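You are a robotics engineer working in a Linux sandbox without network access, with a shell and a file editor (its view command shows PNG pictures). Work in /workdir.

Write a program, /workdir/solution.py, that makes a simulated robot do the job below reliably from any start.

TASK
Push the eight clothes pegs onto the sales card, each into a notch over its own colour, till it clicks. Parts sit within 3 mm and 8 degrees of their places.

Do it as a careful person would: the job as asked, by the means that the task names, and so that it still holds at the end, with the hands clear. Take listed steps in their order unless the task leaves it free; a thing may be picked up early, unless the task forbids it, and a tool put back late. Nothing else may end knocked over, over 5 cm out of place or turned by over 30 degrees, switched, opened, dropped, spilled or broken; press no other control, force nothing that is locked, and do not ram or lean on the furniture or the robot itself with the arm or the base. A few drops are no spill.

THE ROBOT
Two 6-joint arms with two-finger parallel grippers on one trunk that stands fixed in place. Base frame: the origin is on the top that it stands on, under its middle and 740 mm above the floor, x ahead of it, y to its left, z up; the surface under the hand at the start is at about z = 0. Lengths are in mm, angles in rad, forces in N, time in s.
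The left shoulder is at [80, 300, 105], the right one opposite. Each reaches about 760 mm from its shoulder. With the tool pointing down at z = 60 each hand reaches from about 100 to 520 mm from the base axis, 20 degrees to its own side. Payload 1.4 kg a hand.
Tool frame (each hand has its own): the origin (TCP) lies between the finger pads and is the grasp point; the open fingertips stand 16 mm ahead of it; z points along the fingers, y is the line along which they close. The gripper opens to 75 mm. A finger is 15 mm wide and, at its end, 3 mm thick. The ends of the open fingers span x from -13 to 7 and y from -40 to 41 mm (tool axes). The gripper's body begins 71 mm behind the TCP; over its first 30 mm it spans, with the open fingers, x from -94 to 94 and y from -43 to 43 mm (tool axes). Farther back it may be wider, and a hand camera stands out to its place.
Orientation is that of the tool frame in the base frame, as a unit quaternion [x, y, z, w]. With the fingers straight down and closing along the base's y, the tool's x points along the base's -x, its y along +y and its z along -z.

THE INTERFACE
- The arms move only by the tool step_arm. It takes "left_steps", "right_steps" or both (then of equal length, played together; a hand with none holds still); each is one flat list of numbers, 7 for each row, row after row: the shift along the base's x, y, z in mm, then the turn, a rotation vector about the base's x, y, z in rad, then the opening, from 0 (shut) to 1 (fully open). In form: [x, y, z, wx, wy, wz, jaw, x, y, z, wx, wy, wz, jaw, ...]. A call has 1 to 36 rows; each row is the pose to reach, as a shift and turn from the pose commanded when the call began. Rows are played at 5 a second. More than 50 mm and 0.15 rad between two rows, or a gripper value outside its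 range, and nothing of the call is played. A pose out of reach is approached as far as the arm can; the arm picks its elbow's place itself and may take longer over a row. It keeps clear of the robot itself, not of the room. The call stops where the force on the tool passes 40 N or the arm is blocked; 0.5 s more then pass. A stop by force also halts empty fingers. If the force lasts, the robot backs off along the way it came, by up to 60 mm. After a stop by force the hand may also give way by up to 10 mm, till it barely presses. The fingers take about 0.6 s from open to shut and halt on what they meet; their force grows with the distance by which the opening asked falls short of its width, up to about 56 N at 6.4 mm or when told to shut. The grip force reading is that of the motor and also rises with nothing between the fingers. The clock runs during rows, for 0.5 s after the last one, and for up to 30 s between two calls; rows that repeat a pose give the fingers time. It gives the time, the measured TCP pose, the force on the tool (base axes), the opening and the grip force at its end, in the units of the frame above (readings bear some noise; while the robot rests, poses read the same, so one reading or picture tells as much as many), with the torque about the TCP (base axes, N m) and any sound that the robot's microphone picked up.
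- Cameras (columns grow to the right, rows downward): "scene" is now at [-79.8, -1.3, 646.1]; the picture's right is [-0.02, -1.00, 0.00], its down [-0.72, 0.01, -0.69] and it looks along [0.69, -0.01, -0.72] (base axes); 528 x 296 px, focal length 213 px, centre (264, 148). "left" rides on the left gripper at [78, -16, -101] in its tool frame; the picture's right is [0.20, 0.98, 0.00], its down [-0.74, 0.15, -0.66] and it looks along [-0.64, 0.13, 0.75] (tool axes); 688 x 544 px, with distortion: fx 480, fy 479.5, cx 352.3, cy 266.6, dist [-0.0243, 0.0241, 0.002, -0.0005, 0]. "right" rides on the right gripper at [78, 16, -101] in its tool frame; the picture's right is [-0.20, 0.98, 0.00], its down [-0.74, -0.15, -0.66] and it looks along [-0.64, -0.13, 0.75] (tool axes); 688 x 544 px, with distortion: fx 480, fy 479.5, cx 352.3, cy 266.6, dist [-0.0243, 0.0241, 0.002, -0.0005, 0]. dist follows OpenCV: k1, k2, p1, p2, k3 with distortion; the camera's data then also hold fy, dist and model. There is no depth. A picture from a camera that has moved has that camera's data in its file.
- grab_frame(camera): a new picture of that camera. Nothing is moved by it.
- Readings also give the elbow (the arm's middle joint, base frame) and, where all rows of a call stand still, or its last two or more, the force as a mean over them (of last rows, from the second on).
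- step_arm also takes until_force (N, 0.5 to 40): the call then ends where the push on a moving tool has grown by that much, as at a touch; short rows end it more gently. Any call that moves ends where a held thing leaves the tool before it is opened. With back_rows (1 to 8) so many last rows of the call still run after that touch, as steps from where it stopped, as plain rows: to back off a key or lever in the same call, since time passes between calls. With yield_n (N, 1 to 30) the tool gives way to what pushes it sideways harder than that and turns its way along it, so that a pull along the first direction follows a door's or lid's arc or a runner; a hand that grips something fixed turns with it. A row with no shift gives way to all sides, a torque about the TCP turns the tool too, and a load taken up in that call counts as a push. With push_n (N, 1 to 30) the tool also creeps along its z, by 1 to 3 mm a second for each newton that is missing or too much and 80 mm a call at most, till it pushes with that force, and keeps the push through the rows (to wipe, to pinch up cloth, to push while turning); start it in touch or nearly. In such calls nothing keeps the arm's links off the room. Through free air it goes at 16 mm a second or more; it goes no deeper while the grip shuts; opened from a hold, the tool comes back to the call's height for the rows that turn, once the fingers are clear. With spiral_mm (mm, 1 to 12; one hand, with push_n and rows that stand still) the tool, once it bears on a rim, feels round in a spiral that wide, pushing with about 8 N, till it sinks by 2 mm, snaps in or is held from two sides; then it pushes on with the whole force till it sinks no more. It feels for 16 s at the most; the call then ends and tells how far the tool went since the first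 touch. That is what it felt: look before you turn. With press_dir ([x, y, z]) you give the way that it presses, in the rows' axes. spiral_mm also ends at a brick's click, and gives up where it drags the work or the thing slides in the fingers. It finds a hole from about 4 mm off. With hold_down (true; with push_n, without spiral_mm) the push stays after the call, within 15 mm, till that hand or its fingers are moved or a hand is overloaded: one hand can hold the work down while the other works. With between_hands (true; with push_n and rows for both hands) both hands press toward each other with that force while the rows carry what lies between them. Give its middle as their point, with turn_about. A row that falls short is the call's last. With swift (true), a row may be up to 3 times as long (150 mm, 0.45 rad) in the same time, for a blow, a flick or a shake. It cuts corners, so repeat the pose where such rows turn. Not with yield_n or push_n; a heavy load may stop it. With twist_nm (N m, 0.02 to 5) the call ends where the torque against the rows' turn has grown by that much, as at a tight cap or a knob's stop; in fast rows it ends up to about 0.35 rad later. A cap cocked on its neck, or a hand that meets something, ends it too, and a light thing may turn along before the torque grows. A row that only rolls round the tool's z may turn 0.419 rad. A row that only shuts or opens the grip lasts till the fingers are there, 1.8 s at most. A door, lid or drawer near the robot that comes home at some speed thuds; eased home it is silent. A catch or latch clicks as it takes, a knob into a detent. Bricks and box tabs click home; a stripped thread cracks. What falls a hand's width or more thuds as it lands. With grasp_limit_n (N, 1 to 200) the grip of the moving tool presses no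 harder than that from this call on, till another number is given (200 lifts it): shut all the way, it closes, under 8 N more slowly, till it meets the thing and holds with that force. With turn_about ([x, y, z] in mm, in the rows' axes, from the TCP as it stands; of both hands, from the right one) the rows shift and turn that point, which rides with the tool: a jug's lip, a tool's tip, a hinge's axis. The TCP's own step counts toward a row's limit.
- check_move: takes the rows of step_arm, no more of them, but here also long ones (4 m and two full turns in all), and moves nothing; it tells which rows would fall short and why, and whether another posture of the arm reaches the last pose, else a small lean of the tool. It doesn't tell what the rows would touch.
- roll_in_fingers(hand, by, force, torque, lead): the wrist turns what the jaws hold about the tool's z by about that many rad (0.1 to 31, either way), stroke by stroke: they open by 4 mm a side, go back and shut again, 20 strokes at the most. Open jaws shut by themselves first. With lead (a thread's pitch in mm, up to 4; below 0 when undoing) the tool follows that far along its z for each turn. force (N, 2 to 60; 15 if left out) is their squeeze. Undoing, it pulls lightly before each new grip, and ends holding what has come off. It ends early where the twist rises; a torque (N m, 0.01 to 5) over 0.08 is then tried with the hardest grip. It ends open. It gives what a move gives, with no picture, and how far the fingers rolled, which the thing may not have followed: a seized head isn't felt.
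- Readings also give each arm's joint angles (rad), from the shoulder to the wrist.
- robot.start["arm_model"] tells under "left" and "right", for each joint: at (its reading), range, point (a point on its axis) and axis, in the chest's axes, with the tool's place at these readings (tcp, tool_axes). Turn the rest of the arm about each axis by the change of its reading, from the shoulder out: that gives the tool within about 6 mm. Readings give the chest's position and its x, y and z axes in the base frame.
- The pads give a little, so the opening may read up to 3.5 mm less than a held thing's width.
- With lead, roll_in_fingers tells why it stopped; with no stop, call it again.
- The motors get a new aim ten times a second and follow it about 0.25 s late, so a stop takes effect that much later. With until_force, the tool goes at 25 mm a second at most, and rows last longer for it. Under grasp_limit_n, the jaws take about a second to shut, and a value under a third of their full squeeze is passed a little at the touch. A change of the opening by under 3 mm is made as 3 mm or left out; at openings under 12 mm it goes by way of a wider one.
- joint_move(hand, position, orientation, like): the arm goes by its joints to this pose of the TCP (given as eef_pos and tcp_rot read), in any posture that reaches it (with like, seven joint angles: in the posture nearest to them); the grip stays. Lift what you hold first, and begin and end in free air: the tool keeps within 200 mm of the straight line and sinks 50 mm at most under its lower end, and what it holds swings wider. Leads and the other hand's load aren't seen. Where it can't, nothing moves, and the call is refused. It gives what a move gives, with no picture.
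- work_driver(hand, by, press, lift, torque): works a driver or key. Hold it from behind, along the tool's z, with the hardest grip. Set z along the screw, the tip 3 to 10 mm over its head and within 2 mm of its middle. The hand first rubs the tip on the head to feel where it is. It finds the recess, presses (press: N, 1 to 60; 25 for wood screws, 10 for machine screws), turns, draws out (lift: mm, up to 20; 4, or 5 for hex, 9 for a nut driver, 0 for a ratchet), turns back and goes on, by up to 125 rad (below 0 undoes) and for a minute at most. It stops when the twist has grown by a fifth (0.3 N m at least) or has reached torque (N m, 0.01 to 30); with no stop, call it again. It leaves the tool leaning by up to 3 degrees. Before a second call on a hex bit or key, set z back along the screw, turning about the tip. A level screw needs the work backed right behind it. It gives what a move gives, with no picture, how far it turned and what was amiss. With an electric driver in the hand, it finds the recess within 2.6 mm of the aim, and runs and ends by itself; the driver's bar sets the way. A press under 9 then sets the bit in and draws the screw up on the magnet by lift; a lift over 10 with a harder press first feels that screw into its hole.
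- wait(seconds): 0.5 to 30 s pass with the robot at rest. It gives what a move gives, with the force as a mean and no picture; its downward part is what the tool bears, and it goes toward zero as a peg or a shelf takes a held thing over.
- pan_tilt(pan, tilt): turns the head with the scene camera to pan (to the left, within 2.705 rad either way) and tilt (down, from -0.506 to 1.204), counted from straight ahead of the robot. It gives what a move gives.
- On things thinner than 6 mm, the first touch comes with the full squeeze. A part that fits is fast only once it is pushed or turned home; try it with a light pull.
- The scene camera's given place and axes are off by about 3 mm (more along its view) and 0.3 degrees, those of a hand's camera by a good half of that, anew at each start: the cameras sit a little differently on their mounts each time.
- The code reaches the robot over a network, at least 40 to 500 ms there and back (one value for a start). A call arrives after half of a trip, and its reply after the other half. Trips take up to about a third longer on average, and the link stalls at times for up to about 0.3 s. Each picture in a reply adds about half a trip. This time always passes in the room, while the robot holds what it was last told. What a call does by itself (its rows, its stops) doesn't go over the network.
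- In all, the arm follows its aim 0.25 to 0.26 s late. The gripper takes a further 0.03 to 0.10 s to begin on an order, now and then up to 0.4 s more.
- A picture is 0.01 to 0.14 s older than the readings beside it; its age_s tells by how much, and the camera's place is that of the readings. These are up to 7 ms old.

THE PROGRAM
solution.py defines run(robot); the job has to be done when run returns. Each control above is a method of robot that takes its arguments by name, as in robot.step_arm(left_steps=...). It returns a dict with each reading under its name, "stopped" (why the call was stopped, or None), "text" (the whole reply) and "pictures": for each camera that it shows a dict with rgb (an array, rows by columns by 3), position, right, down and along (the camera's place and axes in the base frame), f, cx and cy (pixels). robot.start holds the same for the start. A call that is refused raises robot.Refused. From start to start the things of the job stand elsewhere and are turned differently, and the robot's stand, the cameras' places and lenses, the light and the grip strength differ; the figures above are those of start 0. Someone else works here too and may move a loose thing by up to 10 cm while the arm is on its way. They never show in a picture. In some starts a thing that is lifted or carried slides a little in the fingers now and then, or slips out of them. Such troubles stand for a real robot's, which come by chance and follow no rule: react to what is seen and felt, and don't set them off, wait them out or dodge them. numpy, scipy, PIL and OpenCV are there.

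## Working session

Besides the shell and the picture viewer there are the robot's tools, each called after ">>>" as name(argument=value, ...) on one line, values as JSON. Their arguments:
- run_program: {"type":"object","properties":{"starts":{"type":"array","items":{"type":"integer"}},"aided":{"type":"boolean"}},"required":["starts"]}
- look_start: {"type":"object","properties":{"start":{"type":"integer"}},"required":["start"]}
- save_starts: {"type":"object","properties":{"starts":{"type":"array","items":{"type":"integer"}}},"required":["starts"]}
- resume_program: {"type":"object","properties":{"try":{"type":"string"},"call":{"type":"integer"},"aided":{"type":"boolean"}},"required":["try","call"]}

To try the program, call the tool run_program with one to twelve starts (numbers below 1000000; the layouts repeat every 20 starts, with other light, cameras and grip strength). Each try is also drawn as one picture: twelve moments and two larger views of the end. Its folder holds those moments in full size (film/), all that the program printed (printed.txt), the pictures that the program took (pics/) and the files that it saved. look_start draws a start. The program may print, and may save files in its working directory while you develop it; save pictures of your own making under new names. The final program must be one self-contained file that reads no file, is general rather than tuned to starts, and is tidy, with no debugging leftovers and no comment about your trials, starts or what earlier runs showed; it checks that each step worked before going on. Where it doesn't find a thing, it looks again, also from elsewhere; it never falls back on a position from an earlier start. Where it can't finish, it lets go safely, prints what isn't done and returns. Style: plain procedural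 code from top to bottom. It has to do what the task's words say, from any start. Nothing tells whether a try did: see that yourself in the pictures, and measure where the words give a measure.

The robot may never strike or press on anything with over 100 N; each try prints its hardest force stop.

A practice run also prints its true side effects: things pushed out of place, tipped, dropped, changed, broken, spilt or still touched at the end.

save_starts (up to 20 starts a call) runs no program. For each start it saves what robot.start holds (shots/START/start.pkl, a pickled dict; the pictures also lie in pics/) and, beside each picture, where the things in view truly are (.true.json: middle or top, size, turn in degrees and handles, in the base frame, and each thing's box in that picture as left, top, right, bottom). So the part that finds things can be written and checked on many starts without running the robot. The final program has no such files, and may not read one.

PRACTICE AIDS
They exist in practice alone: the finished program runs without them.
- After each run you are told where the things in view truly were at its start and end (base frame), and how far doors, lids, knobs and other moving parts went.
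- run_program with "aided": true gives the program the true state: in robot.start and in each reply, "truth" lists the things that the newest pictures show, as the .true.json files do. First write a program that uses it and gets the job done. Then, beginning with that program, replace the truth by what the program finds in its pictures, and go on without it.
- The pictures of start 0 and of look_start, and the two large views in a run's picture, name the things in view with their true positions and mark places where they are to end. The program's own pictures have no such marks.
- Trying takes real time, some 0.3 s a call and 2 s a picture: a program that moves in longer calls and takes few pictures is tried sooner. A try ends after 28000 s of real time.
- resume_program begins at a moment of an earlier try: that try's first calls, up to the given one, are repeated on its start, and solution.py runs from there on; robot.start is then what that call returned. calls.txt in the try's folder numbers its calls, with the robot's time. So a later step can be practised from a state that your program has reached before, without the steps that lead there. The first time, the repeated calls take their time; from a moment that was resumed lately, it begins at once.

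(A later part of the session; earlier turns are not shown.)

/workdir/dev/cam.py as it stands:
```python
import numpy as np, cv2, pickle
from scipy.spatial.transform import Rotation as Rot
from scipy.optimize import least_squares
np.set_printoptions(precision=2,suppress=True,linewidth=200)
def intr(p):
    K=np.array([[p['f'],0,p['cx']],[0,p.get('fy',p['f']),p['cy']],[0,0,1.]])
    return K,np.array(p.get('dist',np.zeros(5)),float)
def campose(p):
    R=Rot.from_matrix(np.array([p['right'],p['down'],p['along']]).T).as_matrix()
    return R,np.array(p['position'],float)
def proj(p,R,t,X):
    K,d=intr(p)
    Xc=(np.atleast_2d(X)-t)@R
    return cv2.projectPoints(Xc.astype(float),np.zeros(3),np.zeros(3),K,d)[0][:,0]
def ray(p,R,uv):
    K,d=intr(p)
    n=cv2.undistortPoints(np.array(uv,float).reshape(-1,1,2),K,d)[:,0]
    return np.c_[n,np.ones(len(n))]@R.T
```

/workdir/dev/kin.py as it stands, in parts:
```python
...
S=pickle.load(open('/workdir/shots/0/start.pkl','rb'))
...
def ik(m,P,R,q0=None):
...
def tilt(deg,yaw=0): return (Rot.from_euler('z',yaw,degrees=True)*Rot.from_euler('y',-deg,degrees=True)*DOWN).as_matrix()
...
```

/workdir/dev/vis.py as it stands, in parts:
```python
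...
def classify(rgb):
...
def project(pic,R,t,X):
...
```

```bash
cd /workdir; cat > dev/m8.py <<'E'
import sys; sys.path.insert(0,'/workdir/dev')
from kin import *
np.set_printoptions(precision=2,suppress=True,linewidth=220)
def mg(h,P,t,yaw):
    m=S['arm_model'][h];q0=np.array(m['at']);s=1 if h=='left' else -1
    q0[0]=.8;q0[6]=-.5
    q,e,m=ik(m,np.array(P,float),tilt(t,yaw),q0)
    return m.min() if e<1 else -9
for h,yaw,cx,cy in [('left',-90,210,-100),('right',90,260,50),('left',-90,260,0),('left',-90,260,-100),('left',-90,310,-50),('left',-90,310,-100),('left',-90,310,-150)]:
    print('card',cx,cy)
    s=1 if h=='left' else -1
    for t in (20,30,40,50):
            print('  ',t,h[0],'slots',np.array([min(mg(h,(cx,cy+s*(3.5-k)*27,180),t,yaw),mg(h,(cx-30,cy+s*(3.5-k)*27,180),t,yaw)) for k in range(8)]),'pegs hi',np.array([mg(h,(cx-20,cy+s*y,140),t,yaw) for y in (318,276,234,192)]),'lo',np.array([mg(h,(cx-20,cy+s*y,68),t,yaw) for y in (318,276,234,192)]))
E
python dev/m8.py
```

```text
card 210 -100
   20 l slots [ 0.3   0.28  0.26  0.21  0.13 -0.06 -9.   -9.  ] pegs hi [0.17 0.27 0.36 0.42] lo [0.44 0.55 0.65 0.71]
   30 l slots [ 0.5   0.5   0.5   0.48  0.45  0.4   0.32 -9.  ] pegs hi [0.15 0.31 0.44 0.54] lo [0.43 0.59 0.62 0.69]
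   40 l slots [0.7  0.73 0.74 0.74 0.74 0.71 0.68 0.62] pegs hi [0.09 0.33 0.52 0.67] lo [0.38 0.52 0.53 0.56]
   50 l slots [0.92 0.96 0.99 1.01 1.02 1.01 1.   0.97] pegs hi [-0.02  0.29  0.58  0.71] lo [0.28 0.47 0.43 0.44]
card 260 50
   20 r slots [ 0.26  0.26  0.25  0.22  0.18  0.11 -0.07 -9.  ] pegs hi [0.11 0.19 0.27 0.34] lo [0.4  0.48 0.56 0.64]
   30 r slots [0.42 0.44 0.45 0.45 0.44 0.41 0.37 0.29] pegs hi [0.06 0.18 0.31 0.42] lo [0.35 0.47 0.6  0.72]
   40 r slots [0.59 0.63 0.66 0.68 0.69 0.69 0.67 0.64] pegs hi [-0.02  0.14  0.32  0.49] lo [0.2  0.44 0.62 0.65]
   50 r slots [0.77 0.83 0.88 0.92 0.94 0.96 0.96 0.95] pegs hi [-0.13  0.06  0.3   0.54] lo [-0.04  0.28  0.6   0.57]
card 260 0
   20 l slots [0.23 0.25 0.26 0.26 0.24 0.22 0.17 0.09] pegs hi [0.02 0.09 0.18 0.26] lo [0.29 0.38 0.47 0.55]
   30 l slots [0.36 0.4  0.43 0.44 0.45 0.45 0.44 0.41] pegs hi [-0.06  0.04  0.16  0.29] lo [0.1  0.33 0.45 0.58]
   40 l slots [0.48 0.54 0.59 0.63 0.66 0.68 0.69 0.68] pegs hi [-0.16 -0.04  0.11  0.29] lo [-0.1   0.15  0.4   0.58]
   50 l slots [0.6  0.7  0.78 0.84 0.89 0.92 0.95 0.96] pegs hi [-0.3  -0.16  0.02  0.25] lo [-0.3  -0.09  0.21  0.56]
card 260 -100
   20 l slots [ 0.25  0.23  0.19  0.12 -0.02 -9.   -9.   -9.  ] pegs hi [0.21 0.29 0.36 0.41] lo [0.5  0.58 0.65 0.7 ]
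   30 l slots [ 0.45  0.45  0.44  0.42  0.38  0.3   0.13 -9.  ] pegs hi [0.21 0.33 0.44 0.53] lo [0.5  0.62 0.74 0.81]
   40 l slots [0.66 0.68 0.69 0.69 0.67 0.65 0.6  0.52] pegs hi [0.18 0.36 0.52 0.65] lo [0.47 0.65 0.66 0.69]
   50 l slots [0.87 0.91 0.94 0.96 0.96 0.95 0.93 0.9 ] pegs hi [0.1  0.35 0.59 0.78] lo [0.34 0.6  0.57 0.57]
card 310 -50
   20 l slots [ 0.2   0.19  0.17  0.13  0.06 -0.16 -9.   -9.  ] pegs hi [0.15 0.22 0.28 0.33] lo [0.44 0.51 0.57 0.62]
   30 l slots [ 0.37  0.38  0.39  0.38  0.35  0.31  0.23 -9.  ] pegs hi [0.12 0.22 0.32 0.41] lo [0.41 0.51 0.61 0.7 ]
   40 l slots [0.53 0.57 0.6  0.61 0.61 0.6  0.58 0.54] pegs hi [0.05 0.19 0.34 0.48] lo [0.26 0.49 0.64 0.78]
   50 l slots [0.71 0.77 0.82 0.85 0.88 0.89 0.88 0.87] pegs hi [-0.04  0.13  0.33  0.54] lo [0.06 0.32 0.6  0.7 ]
card 310 -100
   20 l slots [ 0.18  0.14  0.07 -0.1  -9.   -9.   -9.   -9.  ] pegs hi [0.23 0.29 0.34 0.38] lo [0.52 0.58 0.63 0.66]
   30 l slots [ 0.39  0.38  0.36  0.32  0.25  0.02 -9.   -9.  ] pegs hi [0.24 0.34 0.43 0.5 ] lo [0.53 0.63 0.72 0.79]
   40 l slots [0.59 0.61 0.61 0.61 0.58 0.54 0.47 0.24] pegs hi [0.22 0.37 0.5  0.62] lo [0.52 0.66 0.8  0.85]
   50 l slots [0.81 0.85 0.87 0.89 0.89 0.87 0.85 0.8 ] pegs hi [0.17 0.37 0.58 0.75] lo [0.37 0.66 0.71 0.74]
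card 310 -150
   20 l slots [ 0.08 -0.05 -9.   -9.   -9.   -9.   -9.   -9.  ] pegs hi [0.3  0.35 0.38 0.39] lo [0.59 0.64 0.67 0.68]
   30 l slots [ 0.36  0.33  0.26  0.11 -9.   -9.   -9.   -9.  ] pegs hi [0.36 0.44 0.51 0.55] lo [0.65 0.73 0.8  0.84]
   40 l slots [ 0.61  0.61  0.59  0.55  0.49  0.33 -9.   -9.  ] pegs hi [0.4  0.53 0.64 0.72] lo [0.69 0.82 0.86 0.93]
   50 l slots [0.87 0.88 0.89 0.88 0.85 0.81 0.74 0.45] pegs hi [0.41 0.61 0.78 0.85] lo [0.68 0.72 0.74 0.79]
```

```bash
cd /workdir; cat > dev/m9.py <<'E'
import sys; sys.path.insert(0,'/workdir/dev')
from cam import *
from vis import *
import json
pal=np.array([(0,0,255),(0,255,255),(0,255,0),(255,0,0),(255,255,255),(0,0,0)],np.uint8)
tiles=[];stats={k:[] for k in ('r','y','g','b','wood','white','table')}
for s in range(40):
    d=pickle.load(open(f'/workdir/shots/{s}/start.pkl','rb'));p=d['pictures']['scene']
    c=[t for t in json.load(open(f'/workdir/shots/{s}/pics/000_scene.true.json'))['things'] if t['name']=='sales card'][0]['centre']
    R,t=campose(p)
    yy,xx=np.meshgrid(np.arange(360,-360,-2.),np.arange(60,-90,-2.))
    u=project(p,R,t,np.stack([xx+c[0],yy+c[1],np.full(xx.shape,60.)],-1)).astype(np.float32)
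    im=cv2.remap(p['rgb'],u[...,0],u[...,1],cv2.INTER_LINEAR)
    tiles.append(np.vstack([im[:,:,::-1],pal[classify(im)]]))
    def at(X):
        u=project(p,R,t,np.array([X],float)+[c[0],c[1],0]).astype(np.float32);v=cv2.remap(p['rgb'],u[:,:1],u[:,1:],cv2.INTER_LINEAR)
        return cv2.cvtColor(v.astype(np.float32)/255,cv2.COLOR_RGB2HSV)[0,0]
    for k,X in dict(r=(-20,234,58),y=(-20,-192,58),g=(-20,192,58),b=(-20,276,58),wood=(-15,0,26),table=(-80,0,0)).items(): stats[k].append(at(X))
for k,v in stats.items():
    if v: v=np.array(v);v[:,0]=np.where(v[:,0]>340,v[:,0]-360,v[:,0]);print(k,v.min(0),np.median(v,0),v.max(0))
cv2.imwrite('/tmp/a.png',np.vstack([np.hstack(tiles[i*4:i*4+4]) for i in range(7)]))
E
python dev/m9.py
```

```text
r [7.79 0.77 0.37] [10.75  0.91  0.52] [19.55  0.99  0.66]
y [42.1   0.77  0.42] [46.07  0.92  0.61] [50.77  1.    0.91]
g [78.69  0.47  0.27] [119.13   0.67   0.39] [133.24   0.9    0.49]
b [210.71   0.56   0.28] [213.22   0.81   0.44] [221.45   0.96   0.59]
wood [31.65  0.4   0.4 ] [35.63  0.52  0.57] [39.09  0.63  0.7 ]
table [-20.     0.     0.19] [60.    0.07  0.26] [270.     0.17   0.34]
```

View /tmp/a.png

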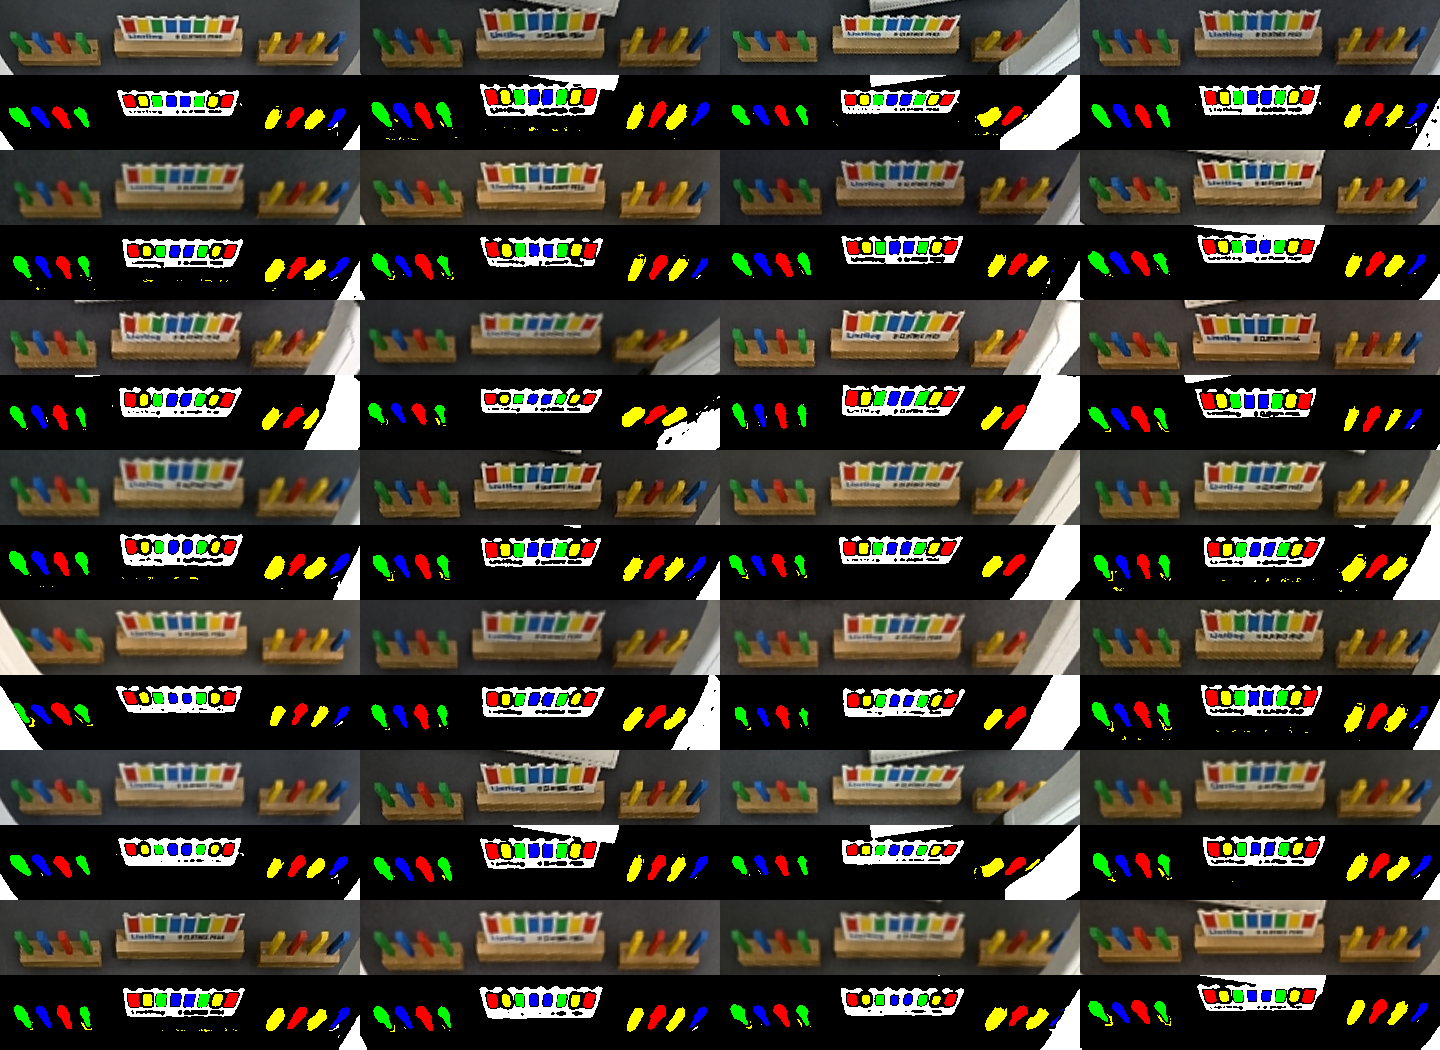

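```bash
cd /workdir; cat > dev/p1_base.py <<'E'
"""Push eight clothes pegs onto the sales card, each into a notch over its own colour.

The head camera finds the card and the pegs. The arms' readings are some millimetres and degrees
off, so each hand camera fits the outlines of the card's patches and of the pegs; these fits teach
a small error model of the arm, and all poses in this file are true poses in the base frame.
"""
import itertools

import cv2
import numpy as np
from scipy.linalg import block_diag
from scipy.spatial.transform import Rotation

COLOURS = ("red", "yellow", "green", "blue")
WHITE, OTHER, OUTSIDE = 4, -1, -2           # pixel labels beside the four colours
UP = np.array([0.0, 0.0, 1.0])

# The card: its origin is on the table under its middle, x through it away from the robot, y along it.
NOTCH_Y = (3.5 - np.arange(8)) * 27.0
PATCH_WIDTH, PATCH_LOW = 22.0, 54.4
NOTCH_Z, TEETH_Z, HOLDER_Z = 97.0, 104.0, 26.0
CARD_HALF_LENGTH = 112.0

# A peg: its origin is in the middle of its foot, z towards its head, y along its slot.
PEG_PROFILE = np.array([(5.3, 0), (7.0, 8), (7.6, 32), (6.6, 44), (8, 52), (8, 68.5), (5, 72)])
PEG_HALF_THICKNESS, PEG_LENGTH, SLOT_DEPTH = 6.0, 72.0, 36.0
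POCKET_Z, RACK_Z = 6.0, 21.0
SEAT_Z = NOTCH_Z - SLOT_DEPTH               # height of the foot of a peg that is home

GRIP_HEIGHT = 62.0                          # of the TCP over the peg's foot
JAW_RANGE = 75.0
JOINTS = [0, 1, 3, 4, 5, 6]                 # the joints of the arm model that move


# ---------------------------------------------------------------- poses

def turn(vector):
    return Rotation.from_rotvec(vector).as_matrix()


def turn_vector(matrix):
    return Rotation.from_matrix(matrix).as_rotvec()


def pose(position, axes=None):
    matrix = np.eye(4)
    matrix[:3, 3] = position
    if axes is not None:
        matrix[:3, :3] = axes
    return matrix


def apply(frame, points):
    return points @ frame[:3, :3].T + frame[:3, 3]


def shifted(frame, shift):
    return pose(shift) @ frame


def nudged(frame, change):
    """The frame turned about its origin by change[:3] and shifted by change[3:]."""
    return pose(frame[:3, 3] + change[3:], turn(change[:3]) @ frame[:3, :3])


def difference(goal, frame):
    """The change that nudges frame into goal."""
    return np.r_[turn_vector(goal[:3, :3] @ frame[:3, :3].T), goal[:3, 3] - frame[:3, 3]]


def spread(degrees, millimetres):
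    """Covariance of a pose, from its standard deviations in turn and shift."""
    return np.diag(np.r_[np.radians(np.ones(3) * degrees), np.ones(3) * millimetres] ** 2)


def tool_axes(lean, heading):
    """Fingers down, then leaning their tips by lean degrees towards heading (degrees from x)."""
    return turn(np.radians([0, 0, heading])) @ turn(np.radians([0, 180 - lean, 0]))


# ---------------------------------------------------------------- the arms

def new_arm(start, name):
    chest = pose(start["chest position"], np.array(start["chest axes"]).T)
    error_size = np.r_[np.radians([0.5, 1, 1, 1.5, 1.5, 1.5, 1.5, 1.5, 1.5]), 4, 4, 4, np.radians([0.7, 0.7])]
    return {"name": name, "side": 1 if name == "left" else -1, "model": start["arm_model"][name],
            "chest": chest, "reading": start, "jaw": JAW_RANGE, "parked": False,
            "error": np.zeros(14), "error_cov": np.diag(error_size ** 2)}


def kinematics(arm, angles):
    """The tool's pose at these joint angles, its Jacobian, and the levers that make the arm sag."""
    model, frame, axes, points = arm["model"], arm["chest"], [], []
    for joint, angle in zip(JOINTS, angles):
        axis, point = np.array(model["axis"][joint]), np.array(model["point"][joint])
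        axes.append(frame[:3, :3] @ axis)
        points.append(apply(frame, point))
        rotation = turn(axis * (angle - model["at"][joint]))
        frame = frame @ pose(point - rotation @ point, rotation)
    tool = frame @ pose(model["tcp"], np.array(model["tool_axes"]).T)
    axes, points = np.array(axes), np.array(points)
    jacobian = np.hstack([axes, np.cross(axes, tool[:3, 3] - points)]).T
    levers = (np.cross(UP, points[5] - points[1:3]) * axes[1:3]).sum(1) / 300
    return tool, jacobian, levers


def joint_angles(arm):
    return np.array(arm["reading"][arm["name"] + "_joint angles"])[JOINTS]


def solve_joints(arm, goal):
    """Joint angles for a pose, and how far (rad) they stay inside their ranges; negative if out of reach."""
    angles, weight = np.array(arm["model"]["at"])[JOINTS], np.r_[200, 200, 200, 1, 1, 1]
    for _ in range(40):
        tool, jacobian, _ = kinematics(arm, angles)
        miss, jacobian = difference(goal, tool) * weight, jacobian * weight[:, None]
        if np.linalg.norm(miss) < 0.5:
            low, high = np.array(arm["model"]["range"])[JOINTS].T
            return angles, min((angles - low).min(), (high - angles).min())
        step = np.linalg.solve(jacobian.T @ jacobian + 50 * np.eye(6), jacobian.T @ miss)
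        angles = angles + step * min(1, 0.4 / np.abs(step).max())
    return angles, -1.0


def error_basis(arm, angles):
    """How joint offsets, an offset of the tool, and sag each move the tool from where it is read."""
    tool, jacobian, levers = kinematics(arm, angles)
    return np.hstack([jacobian, block_diag(tool[:3, :3], tool[:3, :3]), jacobian[:, 1:3] * levers])


def read_pose(arm):
    reading, name = arm["reading"], arm["name"]
    return pose(reading[name + "_eef_pos"], Rotation.from_quat(reading[name + "_tcp_rot"]).as_matrix())


def true_pose(arm):
    return nudged(read_pose(arm), error_basis(arm, joint_angles(arm)) @ arm["error"])


def as_read(arm, goal):
    """What the readings say when the tool truly is at goal."""
    read = goal
    for _ in range(2):
        read = nudged(goal, -error_basis(arm, solve_joints(arm, read)[0]) @ arm["error"])
    return read


def play(robot, arm, changes, **options):
    """One call of step_arm; each change is a turn and shift from the pose now commanded."""
    rows = [float(v) for change in changes for v in (*change[3:], *change[:3], arm["jaw"] / JAW_RANGE)]
    arm["reading"] = robot.step_arm(**{arm["name"] + "_steps": rows}, **options)
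    return arm["reading"]


def move(robot, arm, goals, step=35.0, **options):
    """Go through the poses in straight lines, step mm a row. Tells whether nothing stopped the arm."""
    path = [read_pose(arm)]
    for goal in goals:
        begin = path[-1]
        change = difference(as_read(arm, goal), begin)
        count = int(max(np.linalg.norm(change[3:]) / step, np.linalg.norm(change[:3]) / 0.12)) + 1
        path += [nudged(begin, change * (i + 1) / count) for i in range(count)]
    path.append(path[-1])
    for first in range(0, len(path) - 1, 36):
        changes = [difference(row, path[first]) for row in path[first + 1:first + 37]]
        if play(robot, arm, changes, **options)["stopped"]:
            return False
    return True


def settle(robot, arm, goal, within=(0.6, 0.6, 2.0)):
    """Take out what the joints' friction leaves of a move."""
    target = as_read(arm, goal)
    for _ in range(5):
        miss = difference(target, read_pose(arm))
        if (np.abs(miss[3:]) < within).all() and np.linalg.norm(miss[:3]) < 0.02:
            return
        if np.linalg.norm(miss[3:]) > 8 or np.linalg.norm(miss[:3]) > 0.08:
            move(robot, arm, [goal], step=10)
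        else:
            play(robot, arm, [0.8 * miss] * 2)


def set_jaw(robot, arm, opening):
    """Open or shut the fingers to so many mm; gives the width that they come to."""
    arm["jaw"] = opening
    return play(robot, arm, [np.zeros(6)] * 4)[arm["name"] + "_grip_width"]


E
cat > dev/p2_vision.py <<'E'
# ---------------------------------------------------------------- pictures

def take_picture(robot, camera):
    picture = dict(robot.grab_frame(camera=camera)["pictures"][camera])
    axes = np.array([picture["right"], picture["down"], picture["along"]]).T
    picture["pose"] = pose(picture["position"], Rotation.from_matrix(axes).as_matrix())
    picture["image"] = np.asarray(picture["rgb"], np.float32)
    picture["labels"] = colour_labels(cv2.GaussianBlur(picture["image"], (0, 0), 0.7))
    return picture


def colour_labels(image):
    hue, saturation, value = cv2.split(cv2.cvtColor(image / 255, cv2.COLOR_RGB2HSV))
    labels = np.full(hue.shape, OTHER, np.int8)
    labels[(saturation < 0.35) & (value > 0.45)] = WHITE
    labels[((hue < 20) | (hue > 335)) & (saturation > 0.45) & (value > 0.16)] = 0
    labels[(hue > 40) & (hue < 66) & (saturation > 0.7) & (value > 0.25)] = 1
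    labels[(hue > 85) & (hue < 170) & (saturation > 0.4) & (value > 0.15)] = 2
    labels[(hue > 190) & (hue < 240) & (saturation > 0.45) & (value > 0.2)] = 3
    return labels


def project(picture, camera, points):
    local = (points - camera[:3, 3]) @ camera[:3, :3]
    depth = np.maximum(local[..., 2], 1.0)
    x, y = local[..., 0] / depth, local[..., 1] / depth
    k1, k2, p1, p2, k3 = picture.get("dist", np.zeros(5))
    r2 = np.minimum(x * x + y * y, 2.0)
    gain = 1 + r2 * (k1 + r2 * (k2 + r2 * k3))
    u = x * gain + 2 * p1 * x * y + p2 * (r2 + 2 * x * x)
    v = y * gain + 2 * p2 * x * y + p1 * (r2 + 2 * y * y)
    return np.stack([picture["f"] * u + picture["cx"], picture.get("fy", picture["f"]) * v + picture["cy"]], -1)


def lookup(table, pixels):
    u, v = np.rint(pixels[..., 0]).astype(int), np.rint(pixels[..., 1]).astype(int)
    height, width = table.shape
    inside = (u >= 0) & (v >= 0) & (u < width) & (v < height)
    return np.where(inside, table[v.clip(0, height - 1), u.clip(0, width - 1)], OUTSIDE)


def sample(picture, pixels):
    pixels = pixels.astype(np.float32)
    return cv2.remap(picture["image"], pixels[..., 0], pixels[..., 1], cv2.INTER_LINEAR,
                     borderMode=cv2.BORDER_REPLICATE)


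# ---------------------------------------------------------------- the view from the head

def colour_spots(picture, height):
    """The coloured spots of the head's picture, drawn onto the level plane at this height (2 mm a cell)."""
    x, y = np.meshgrid(np.arange(20.0, 560, 2), np.arange(-620.0, 620, 2), indexing="ij")
    points = np.stack([x, y, np.full(x.shape, height)], -1)
    pixels = project(picture, picture["pose"], points)
    labels = colour_labels(sample(picture, pixels))
    labels[lookup(picture["labels"], pixels) == OUTSIDE] = OUTSIDE
    spots = []
    for colour in range(4):
        mask = cv2.morphologyEx(np.uint8(labels == colour), cv2.MORPH_OPEN, np.ones((3, 3), np.uint8))
        count, parts = cv2.connectedComponents(mask)
        for index in range(1, count):
            part = parts == index
            rim = cv2.dilate(np.uint8(part), np.ones((13, 13), np.uint8)).astype(bool) & ~part
            spots.append({"colour": colour, "middle": points[part].mean(0), "area": 4.0 * part.sum(),
                          "points": points[part], "on_paper": (labels[rim] == WHITE).mean()})
    return spots


def find_card(picture):
    """The card is a row of eight colour patches at the notches' spacing."""
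    spots = [s for s in colour_spots(picture, (PATCH_LOW + NOTCH_Z) / 2) if s["area"] > 100]
    best, card = 4.0, None
    for first, last in itertools.permutations(spots, 2):
        line = first["middle"] - last["middle"]
        if line[1] < 0 or abs(np.linalg.norm(line) - 2 * NOTCH_Y[0]) > 10:
            continue
        line /= np.linalg.norm(line)
        places = (first["middle"] + last["middle"]) / 2 + NOTCH_Y[:, None] * line
        row = [min(spots, key=lambda s: np.linalg.norm(s["middle"] - place)) for place in places]
        middles = np.array([s["middle"] for s in row])
        miss = np.linalg.norm(middles - places, axis=1).mean()
        if miss < best and np.mean([s["on_paper"] for s in row]) > 0.1:
            line = NOTCH_Y @ middles
            axes = turn(UP * np.arctan2(-line[0], line[1]))
            best = miss
            card = {"pose": pose(middles.mean(0) * [1, 1, 0] + axes[:, 0], axes),
                    "colours": [s["colour"] for s in row], "cov": None}
    return card


def find_pegs(picture, card):
    """Pegs that stand in the racks: coloured spots that are neither on the card nor printed on paper."""
    pegs = []
    for spot in colour_spots(picture, (RACK_Z + POCKET_Z + PEG_LENGTH) / 2 + 2):
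        along = apply(np.linalg.inv(card["pose"]), spot["middle"])[1]
        if spot["area"] > 250 and spot["on_paper"] < 0.12 and abs(along) > CARD_HALF_LENGTH + 20:
            foot = np.r_[spot["middle"][:2], POCKET_Z]
            pegs.append({"colour": spot["colour"], "pose": pose(foot, card["pose"][:3, :3]),
                         "cov": spread((0.7, 0.7, 2), (4, 3, 0.3)), "floor": RACK_Z, "notch": None})
    return pegs


# ---------------------------------------------------------------- the view from a hand

def patch_edges(card):
    """Points on the borders of the patches: place, direction along, direction outward, colour."""
    rows = []
    for y, colour in zip(NOTCH_Y, card["colours"]):
        for sign, z in ((-1, PATCH_LOW), (1, NOTCH_Z)):
            for height in np.linspace(PATCH_LOW + 2, NOTCH_Z - 2, 12):
                rows.append((-1, y + sign * PATCH_WIDTH / 2, height, 0, 0, 1, 0, sign, 0, colour))
            for offset in np.linspace(-9, 9, 8):
                rows.append((-1, y + offset, z, 0, 1, 0, 0, 0, sign, colour))
    return np.array(rows)


def peg_ring():
    """The corners of a peg's profile, in order round it."""
    x, z = np.r_[PEG_PROFILE, PEG_PROFILE[::-1] * [-1, 1]].T
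    return np.c_[x, np.zeros(len(x)), z]


def peg_edges(peg, eye):
    """Points on a peg's outline as seen from eye (in its own frame), in the form of patch_edges."""
    corners, across = peg_ring(), np.array([0.0, 1, 0])
    sides = np.roll(corners, -1, 0) - corners
    lengths = np.linalg.norm(sides, axis=1)
    sides = sides / lengths[:, None]
    normals = np.cross(across, sides)
    faces_eye = ((eye - corners) * normals).sum(1) > 0
    rows = []
    for i, corner in enumerate(corners):
        for sign in (-1, 1):
            if faces_eye[i] != (sign * eye[1] > PEG_HALF_THICKNESS) and i < len(corners) - 1:
                count = max(2, int(lengths[i] / 2))
                for share in (np.arange(count) + 0.5) / count:
                    place = corner + sides[i] * lengths[i] * share + sign * PEG_HALF_THICKNESS * across
                    rows.append((*place, *sides[i], *(normals[i] + sign * across), peg["colour"]))
        if faces_eye[i] != faces_eye[i - 1]:
            for y in np.linspace(-4.5, 4.5, 8):
                rows.append((*(corner + y * across), *across, *(normals[i] + normals[i - 1]), peg["colour"]))
    return np.array(rows)


def body_corners(thing):
    if "colours" in thing:
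        return np.array([(0, y, z) for y in (-CARD_HALF_LENGTH, CARD_HALF_LENGTH) for z in (HOLDER_Z, TEETH_Z)])
    return np.r_[peg_ring() + [0, PEG_HALF_THICKNESS, 0], peg_ring() - [0, PEG_HALF_THICKNESS, 0]]


def hidden_by(thing, eye, points):
    """Which points lie behind the box round this thing, seen from eye."""
    corners, inward = body_corners(thing), np.linalg.inv(thing["pose"])
    low, high = corners.min(0) - 0.7, corners.max(0) + 0.7
    origin = apply(inward, eye)
    rays = apply(inward, points) - origin + 1e-9
    near, far = (low - origin) / rays, (high - origin) / rays
    enter, leave = np.minimum(near, far).min(1, initial=np.inf, where=False), None
    enter, leave = np.minimum(near, far).max(1), np.maximum(near, far).min(1)
    return (enter < leave) & (enter < 1) & (leave > 0)


def outline(picture, camera, thing, others):
    """The edge points of a thing that this picture can show, with their pixels and outward normals."""
    eye, frame = camera[:3, 3], thing["pose"]
    is_card = "colours" in thing
    rows = patch_edges(thing) if is_card else peg_edges(thing, apply(np.linalg.inv(frame), eye))
    points = apply(frame, rows[:, :3])
    pixels = project(picture, camera, points)
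    along = project(picture, camera, apply(frame, rows[:, :3] + 0.1 * rows[:, 3:6])) - pixels
    outward = project(picture, camera, apply(frame, rows[:, :3] + 0.1 * rows[:, 6:9])) - pixels
    normals = along[:, ::-1] * [1, -1] / (np.linalg.norm(along, axis=1)[:, None] + 1e-9)
    normals *= np.sign((normals * outward).sum(1))[:, None]
    shown = ((points - eye) @ camera[:3, 2] > 30) & (points[:, 2] > thing.get("floor", -np.inf) + 2)
    for other in others:
        if other is not thing:
            shown &= ~hidden_by(other, eye, points)
    return {"points": points[shown], "pixels": pixels[shown], "normals": normals[shown],
            "colours": rows[shown, 9].astype(int), "on_white": is_card}


def measure_edges(picture, edges, reach):
    """How far along its normal each edge point's colour really ends (pixels), and where that was found."""
    pixels, normals = edges["pixels"][:, None], edges["normals"][:, None]
    steps = np.arange(-reach - 3, reach + 4.0)
    labels = lookup(picture["labels"], pixels + steps[:, None] * normals)
    inside = labels == edges["colours"][:, None]
    beyond = labels == WHITE if edges["on_white"] else ~inside
    ends = (inside[:, :-5] & inside[:, 1:-4] & inside[:, 2:-3] & ~inside[:, 3:-2]
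            & (beyond[:, 4:-1] | beyond[:, 5:]) & (labels[:, 5:] != OUTSIDE))
    places = steps[2:-3] + 0.5
    offsets = places[np.where(ends, np.abs(places), np.inf).argmin(1)]
    for _ in range(2):
        strip = sample(picture, pixels + (offsets[:, None] + np.arange(-3.5, 4, 0.5))[..., None] * normals)
        inner, outer = strip[:, :3].mean(1), strip[:, -3:].mean(1)
        contrast = ((inner - outer) ** 2).sum(1) + 1e-6
        share = ((strip[:, 2:-2] - outer[:, None]) * (inner - outer)[:, None]).sum(2) / contrast[:, None]
        offsets = offsets + (share.clip(-0.1, 1.1).sum(1) - 5.5) * 0.5
    return offsets, ends.any(1) & (contrast > 25 ** 2)


def agreement(picture, camera, edges, points):
    """For each candidate set of edge points, how many have their colour inside and not outside."""
    pixels = project(picture, camera, points)
    inner = lookup(picture["labels"], pixels - 5 * edges["normals"])
    outer = lookup(picture["labels"], pixels + 5 * edges["normals"])
    beyond = outer == WHITE if edges["on_white"] else (outer != edges["colours"]) & (outer != OUTSIDE)
    return ((inner == edges["colours"]) & beyond).sum(-1)


def best_shift(picture, camera, things, others, reach):
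    """The shift of these things, up to reach mm, with which they cover their colours best."""
    across = np.arange(-reach, reach + 0.1, 2.0)
    grid = np.array(np.meshgrid(across, across, np.linspace(-reach, reach, 5) * 0.7)).reshape(3, -1).T
    shifts, score = grid @ camera[:3, :3].T, -3.0 * (grid ** 2).sum(1) / reach ** 2
    for thing in things:
        edges = outline(picture, camera, thing, others)
        edges = {key: value if key == "on_white" else value[::2] for key, value in edges.items()}
        score = score + agreement(picture, camera, edges, edges["points"] + shifts[:, None])
    return shifts[score.argmax()]


def fit(picture, tool, tool_cov, mount, things, others):
    """Fit the tool's pose and those of the things (where they have a covariance) to the picture.

    The things' poses are changed in place, and each gets "seen": how many of its edge points fit,
    and how many were in view. Gives the change of the tool's pose and its covariance.
    """
    loose = [thing for thing in things if thing["cov"] is not None]
    column = {id(thing): 6 + 6 * i for i, thing in enumerate(loose)}
    before = [thing.get("expected", thing["pose"]) for thing in loose]
    prior = np.linalg.inv(block_diag(tool_cov, *[thing["cov"] for thing in loose]))
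    state = np.concatenate([picture.pop("guess", np.zeros(6))]
                           + [difference(thing["pose"], old) for thing, old in zip(loose, before)])
    for reach in (14, 12, 9, 6, 4, 3, 3, 3):
        hand = nudged(tool, state[:6])
        camera = hand @ mount
        normal_matrix, gradient = prior.copy(), -prior @ state
        for thing in things:
            edges = outline(picture, camera, thing, others)
            in_view = int((lookup(picture["labels"], edges["pixels"]) != OUTSIDE).sum())
            thing["seen"] = (0, in_view)
            if not in_view:
                continue
            offsets, found = measure_edges(picture, edges, reach)
            thing["seen"] = (int((found & (np.abs(offsets) < 1.5)).sum()), in_view)
            moved = project(picture, camera, edges["points"][:, None] + 0.1 * np.eye(3)) - edges["pixels"][:, None]
            slope = (moved * edges["normals"][:, None]).sum(2) / 0.1
            rows = np.zeros((len(slope), len(state)))
            rows[:, :6] = -np.c_[np.cross(edges["points"] - hand[:3, 3], slope), slope]
            if id(thing) in column:
                first = column[id(thing)]
                rows[:, first:first + 6] = np.c_[np.cross(edges["points"] - thing["pose"][:3, 3], slope), slope]
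            noise = 0.6 if edges["on_white"] else 1.5
            weights = found / (1 + (offsets / (reach / 4)) ** 2) / noise ** 2
            normal_matrix += rows.T @ (rows * weights[:, None])
            gradient += rows.T @ (offsets * weights)
        state = state + np.linalg.solve(normal_matrix, gradient)
        for thing, old in zip(loose, before):
            thing["pose"] = nudged(old, state[column[id(thing)]:column[id(thing)] + 6])
    return state[:6], np.linalg.inv(normal_matrix)[:6, :6]


E
sed -i '/initial=np.inf, where=False/d' dev/p2_vision.py
cat > dev/t_scene.py <<'E'
import pickle,json,time
exec(open('/workdir/dev/p1_base.py').read()+open('/workdir/dev/p2_vision.py').read())
np.set_printoptions(precision=1,suppress=True,linewidth=220)
class R:
    def __init__(s,d): s.d=d
    def grab_frame(s,camera): return s.d
E=[]
for s in range(40):
    d=pickle.load(open(f'/workdir/shots/{s}/start.pkl','rb'))
    c=[t for t in json.load(open(f'/workdir/shots/{s}/pics/000_scene.true.json'))['things'] if t['name']=='sales card'][0]['centre']
    t0=time.time();p=take_picture(R(d),'scene');card=find_card(p)
    if card is None: print(s,'NONE');continue
    pegs=find_pegs(p,card)
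    true=np.array([(c[0]-20,c[1]+y) for y in (318,276,234,192,-192,-234,-276,-318)])
    o=[]
    for g in sorted(pegs,key=lambda g:-g['pose'][1,3]):
        e=g['pose'][:2,3]-true; k=np.linalg.norm(e,axis=1).argmin(); o.append(f"{'RYGB'[g['colour']]}{k}({e[k][0]:.0f},{e[k][1]:.0f})")
    print(s,card['pose'][:2,3]-c[:2],np.degrees(turn_vector(card['pose'][:3,:3]))[2].round(1),''.join('RYGB'[k] for k in card['colours']),' '.join(o),round(time.time()-t0,2))
E
python dev/t_scene.py
```

```text
0 [0.1 4.3] -0.2 RYGBBGYR G0(1,8) B1(3,8) R2(2,8) G3(2,7) Y4(-3,5) R5(2,1) Y6(-3,4) B7(2,-1) 0.09
1 [5.9 0.2] 0.2 RYGBBGYR G0(8,4) B1(9,3) R2(8,3) G3(9,2) Y4(1,-0) R5(10,-4) Y6(2,-1) B7(12,-9) 0.07
2 [4.  5.2] -0.1 RYGBBGYR G0(5,5) B1(7,5) R2(5,5) G3(5,5) G4(170,44) Y4(0,10) R5(5,6) 0.07
3 [5.9 3.3] 0.5 RYGBBGYR G0(5,4) B1(7,5) R2(5,4) G3(6,4) Y4(4,4) R5(9,2) Y6(5,3) B7(12,-4) 0.05
4 [-1.  -0.8] -0.1 RYGBBGYR G0(4,2) B1(5,2) R2(4,1) G3(5,2) Y4(-5,0) R5(3,-4) Y6(-4,0) B7(3,-6) 0.05
5 [ 0.6 -1.6] -0.5 RYGBBGYR G0(7,4) B1(6,2) R2(6,2) G3(6,2) Y4(-2,-2) R5(4,-6) Y6(-1,-4) B7(3,-8) 0.05
6 [ 6.4 -1.4] 0.4 RYGBBGYR G0(8,3) B1(10,3) R2(8,1) G3(9,1) G3(252,-35) Y4(5,-3) R5(9,-5) Y6(4,-2) 0.07
7 [8.  4.8] -0.2 RYGBBGYR G0(10,10) B1(12,10) R2(12,9) G3(10,8) Y4(4,5) R5(11,1) Y6(5,5) B7(10,-3) 0.07
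8 [1.1 5.3] 0.0 RYGBBGYR G0(3,10) B1(5,10) R2(3,8) G3(2,7) Y4(-2,8) R5(3,3) 0.06
9 [5.1 3.9] -0.3 RYGBBGYR G0(10,13) B1(11,12) R2(10,10) G3(8,8) Y4(2,3) R5(7,-1) 0.06
10 [3.7 3.3] -0.2 RYGBBGYR G0(7,7) B1(8,6) R2(7,6) G3(6,5) Y4(0,4) 0.06
11 [-1.7  7.9] -0.0 RYGBBGYR G0(1,10) B1(1,9) R2(1,9) G3(1,9) Y4(-3,9) R5(1,8) Y6(-1,7) B7(0,6) 0.07
12 [6.4 1.3] -0.2 RYGBBGYR G0(11,9) B1(14,8) R2(12,7) G3(12,6) Y4(0,-0) R5(10,-4) Y6(-1,2) 0.05
13 [1.1 2.4] 0.2 RYGBBGYR G0(4,3) B1(6,4) R2(6,3) G3(5,3) G3(232,-33) Y4(-2,5) R5(3,2) Y6(-2,4) B7(3,-2) 0.06
14 [5.1 5.7] 0.1 RYGBBGYR G0(6,12) B1(7,10) R2(7,10) G3(7,9) Y4(3,5) R5(8,1) 0.06
15 [ 1.5 -0.8] -0.1 RYGBBGYR G0(5,1) B1(6,1) R2(7,1) G3(6,0) Y4(-3,2) R5(6,-4) Y6(-1,-1) 0.06
16 [5.9 0.3] -0.2 RYGBBGYR B1(10,8) R2(10,7) G3(10,7) Y4(4,-3) R5(10,-7) Y6(4,-7) B7(8,-10) 0.06
17 [2.3 1.6] 0.1 RYGBBGYR G0(5,7) B1(7,7) R2(5,5) G3(6,4) Y4(-2,3) R5(6,-3) Y6(-2,1) 0.06
18 [-0.1  0.5] -0.1 RYGBBGYR G0(3,2) B1(4,1) R2(6,3) G3(2,1) Y4(-2,2) R5(3,-2) 0.06
19 [3.9 0.1] -0.3 RYGBBGYR G0(9,5) B1(9,4) R2(10,4) G3(8,3) Y4(-2,2) R5(7,-4) Y6(-1,-0) B7(4,-7) 0.05
20 [3.1 1.5] 0.0 RYGBBGYR G0(6,7) B1(8,7) R2(5,5) G3(6,5) Y4(-1,2) R5(6,-3) Y6(-1,1) B7(7,-5) 0.06
21 [-0.8 -0.4] 0.3 RYGBBGYR G0(-0,0) B1(0,0) R2(0,1) G3(-0,0) Y4(-2,0) R5(4,-3) Y6(-1,-1) B7(5,-5) 0.06
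22 [2.8 1.7] -0.2 RYGBBGYR G0(5,6) B1(7,5) R2(6,4) G3(4,4) Y4(-0,3) R5(5,-2) 0.06
23 [ 2.6 -2.8] 0.1 RYGBBGYR G0(7,3) B1(8,2) R2(9,2) G3(8,1) Y4(0,-4) R5(8,-8) Y6(-2,-4) B7(7,-13) 0.05
24 [ 0.8 -2.3] -0.3 RYGBBGYR G0(3,1) B1(5,1) R2(4,0) G3(4,-0) Y4(-3,-1) R5(2,-4) Y6(-4,-3) B7(4,-10) 0.06
25 [-0.7 -0.5] 0.2 RYGBBGYR G0(2,2) B1(5,2) R2(3,1) G3(4,1) Y4(-2,-0) R5(5,-3) Y6(-2,-0) B7(5,-5) 0.05
26 [ 2.3 -0.4] -0.0 RYGBBGYR G0(7,8) B1(8,6) R2(8,6) G3(7,4) Y4(-2,-2) R5(7,-6) Y6(-3,-2) 0.06
27 [9.9 2.3] 0.1 RYGBBGYR G0(14,11) B1(13,8) R2(14,8) G3(14,8) Y4(11,-1) R5(16,-5) Y6(9,-3) B7(13,-7) 0.06
28 [-0.1  0.5] -0.2 RYGBBGYR G0(2,1) B1(4,1) R2(4,1) G3(2,0) Y4(-2,2) R5(1,0) 0.06
29 [-1.6  4. ] 0.0 RYGBBGYR G0(-1,8) B1(2,9) R2(1,9) G3(1,7) Y4(-5,3) R5(4,-3) 0.05
30 [ 8.3 -0.1] -0.0 RYGBBGYR G0(12,2) B1(13,2) R2(13,2) G3(11,2) Y4(5,2) 0.06
31 [ 6.2 -5.9] 0.2 RYGBBGYR G0(9,-0) B1(11,0) R2(10,-2) G3(9,-2) Y4(4,-8) R5(11,-12) Y6(3,-9) B7(10,-15) 0.06
32 [0.8 0.3] -0.1 RYGBBGYR G0(10,10) B1(7,7) R2(9,6) G3(10,6) Y4(-2,-2) R5(5,-5) Y6(-1,-6) B7(2,-9) 0.06
33 [0.5 1.7] -0.1 RYGBBGYR G0(3,4) B1(5,4) R2(5,4) G3(3,3) Y4(-2,3) R5(3,1) Y6(-3,1) B7(3,-3) 0.06
34 [3.6 3.2] 0.2 RYGBBGYR G0(6,9) B1(6,7) R2(8,8) G3(7,6) Y4(2,3) R5(8,-2) 0.07
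35 [2.2 0.6] -0.5 RYGBBGYR G0(8,4) B1(9,4) R2(5,2) G3(6,2) Y4(-3,2) R5(1,-1) Y6(-5,-0) 0.06
36 [-0.4 -0.2] -0.3 RYGBBGYR B1(5,4) R2(4,4) G3(2,2) Y4(-6,1) R5(1,-3) Y6(-5,-0) B7(0,-5) 0.06
37 [-1.4  1.5] -0.1 RYGBBGYR G0(1,4) B1(3,4) R2(2,3) G3(1,3) Y4(-5,2) R5(1,-1) 0.06
38 [0.9 2.7] 0.2 RYGBBGYR G0(4,5) B1(4,4) R2(3,4) G3(3,4) Y4(-0,4) R5(4,1) 0.06
39 [ 3.9 -0.6] -0.1 RYGBBGYR G0(6,1) B1(8,2) R2(7,1) G3(6,0) Y4(1,0) R5(5,-2) Y6(0,0) 0.05
```

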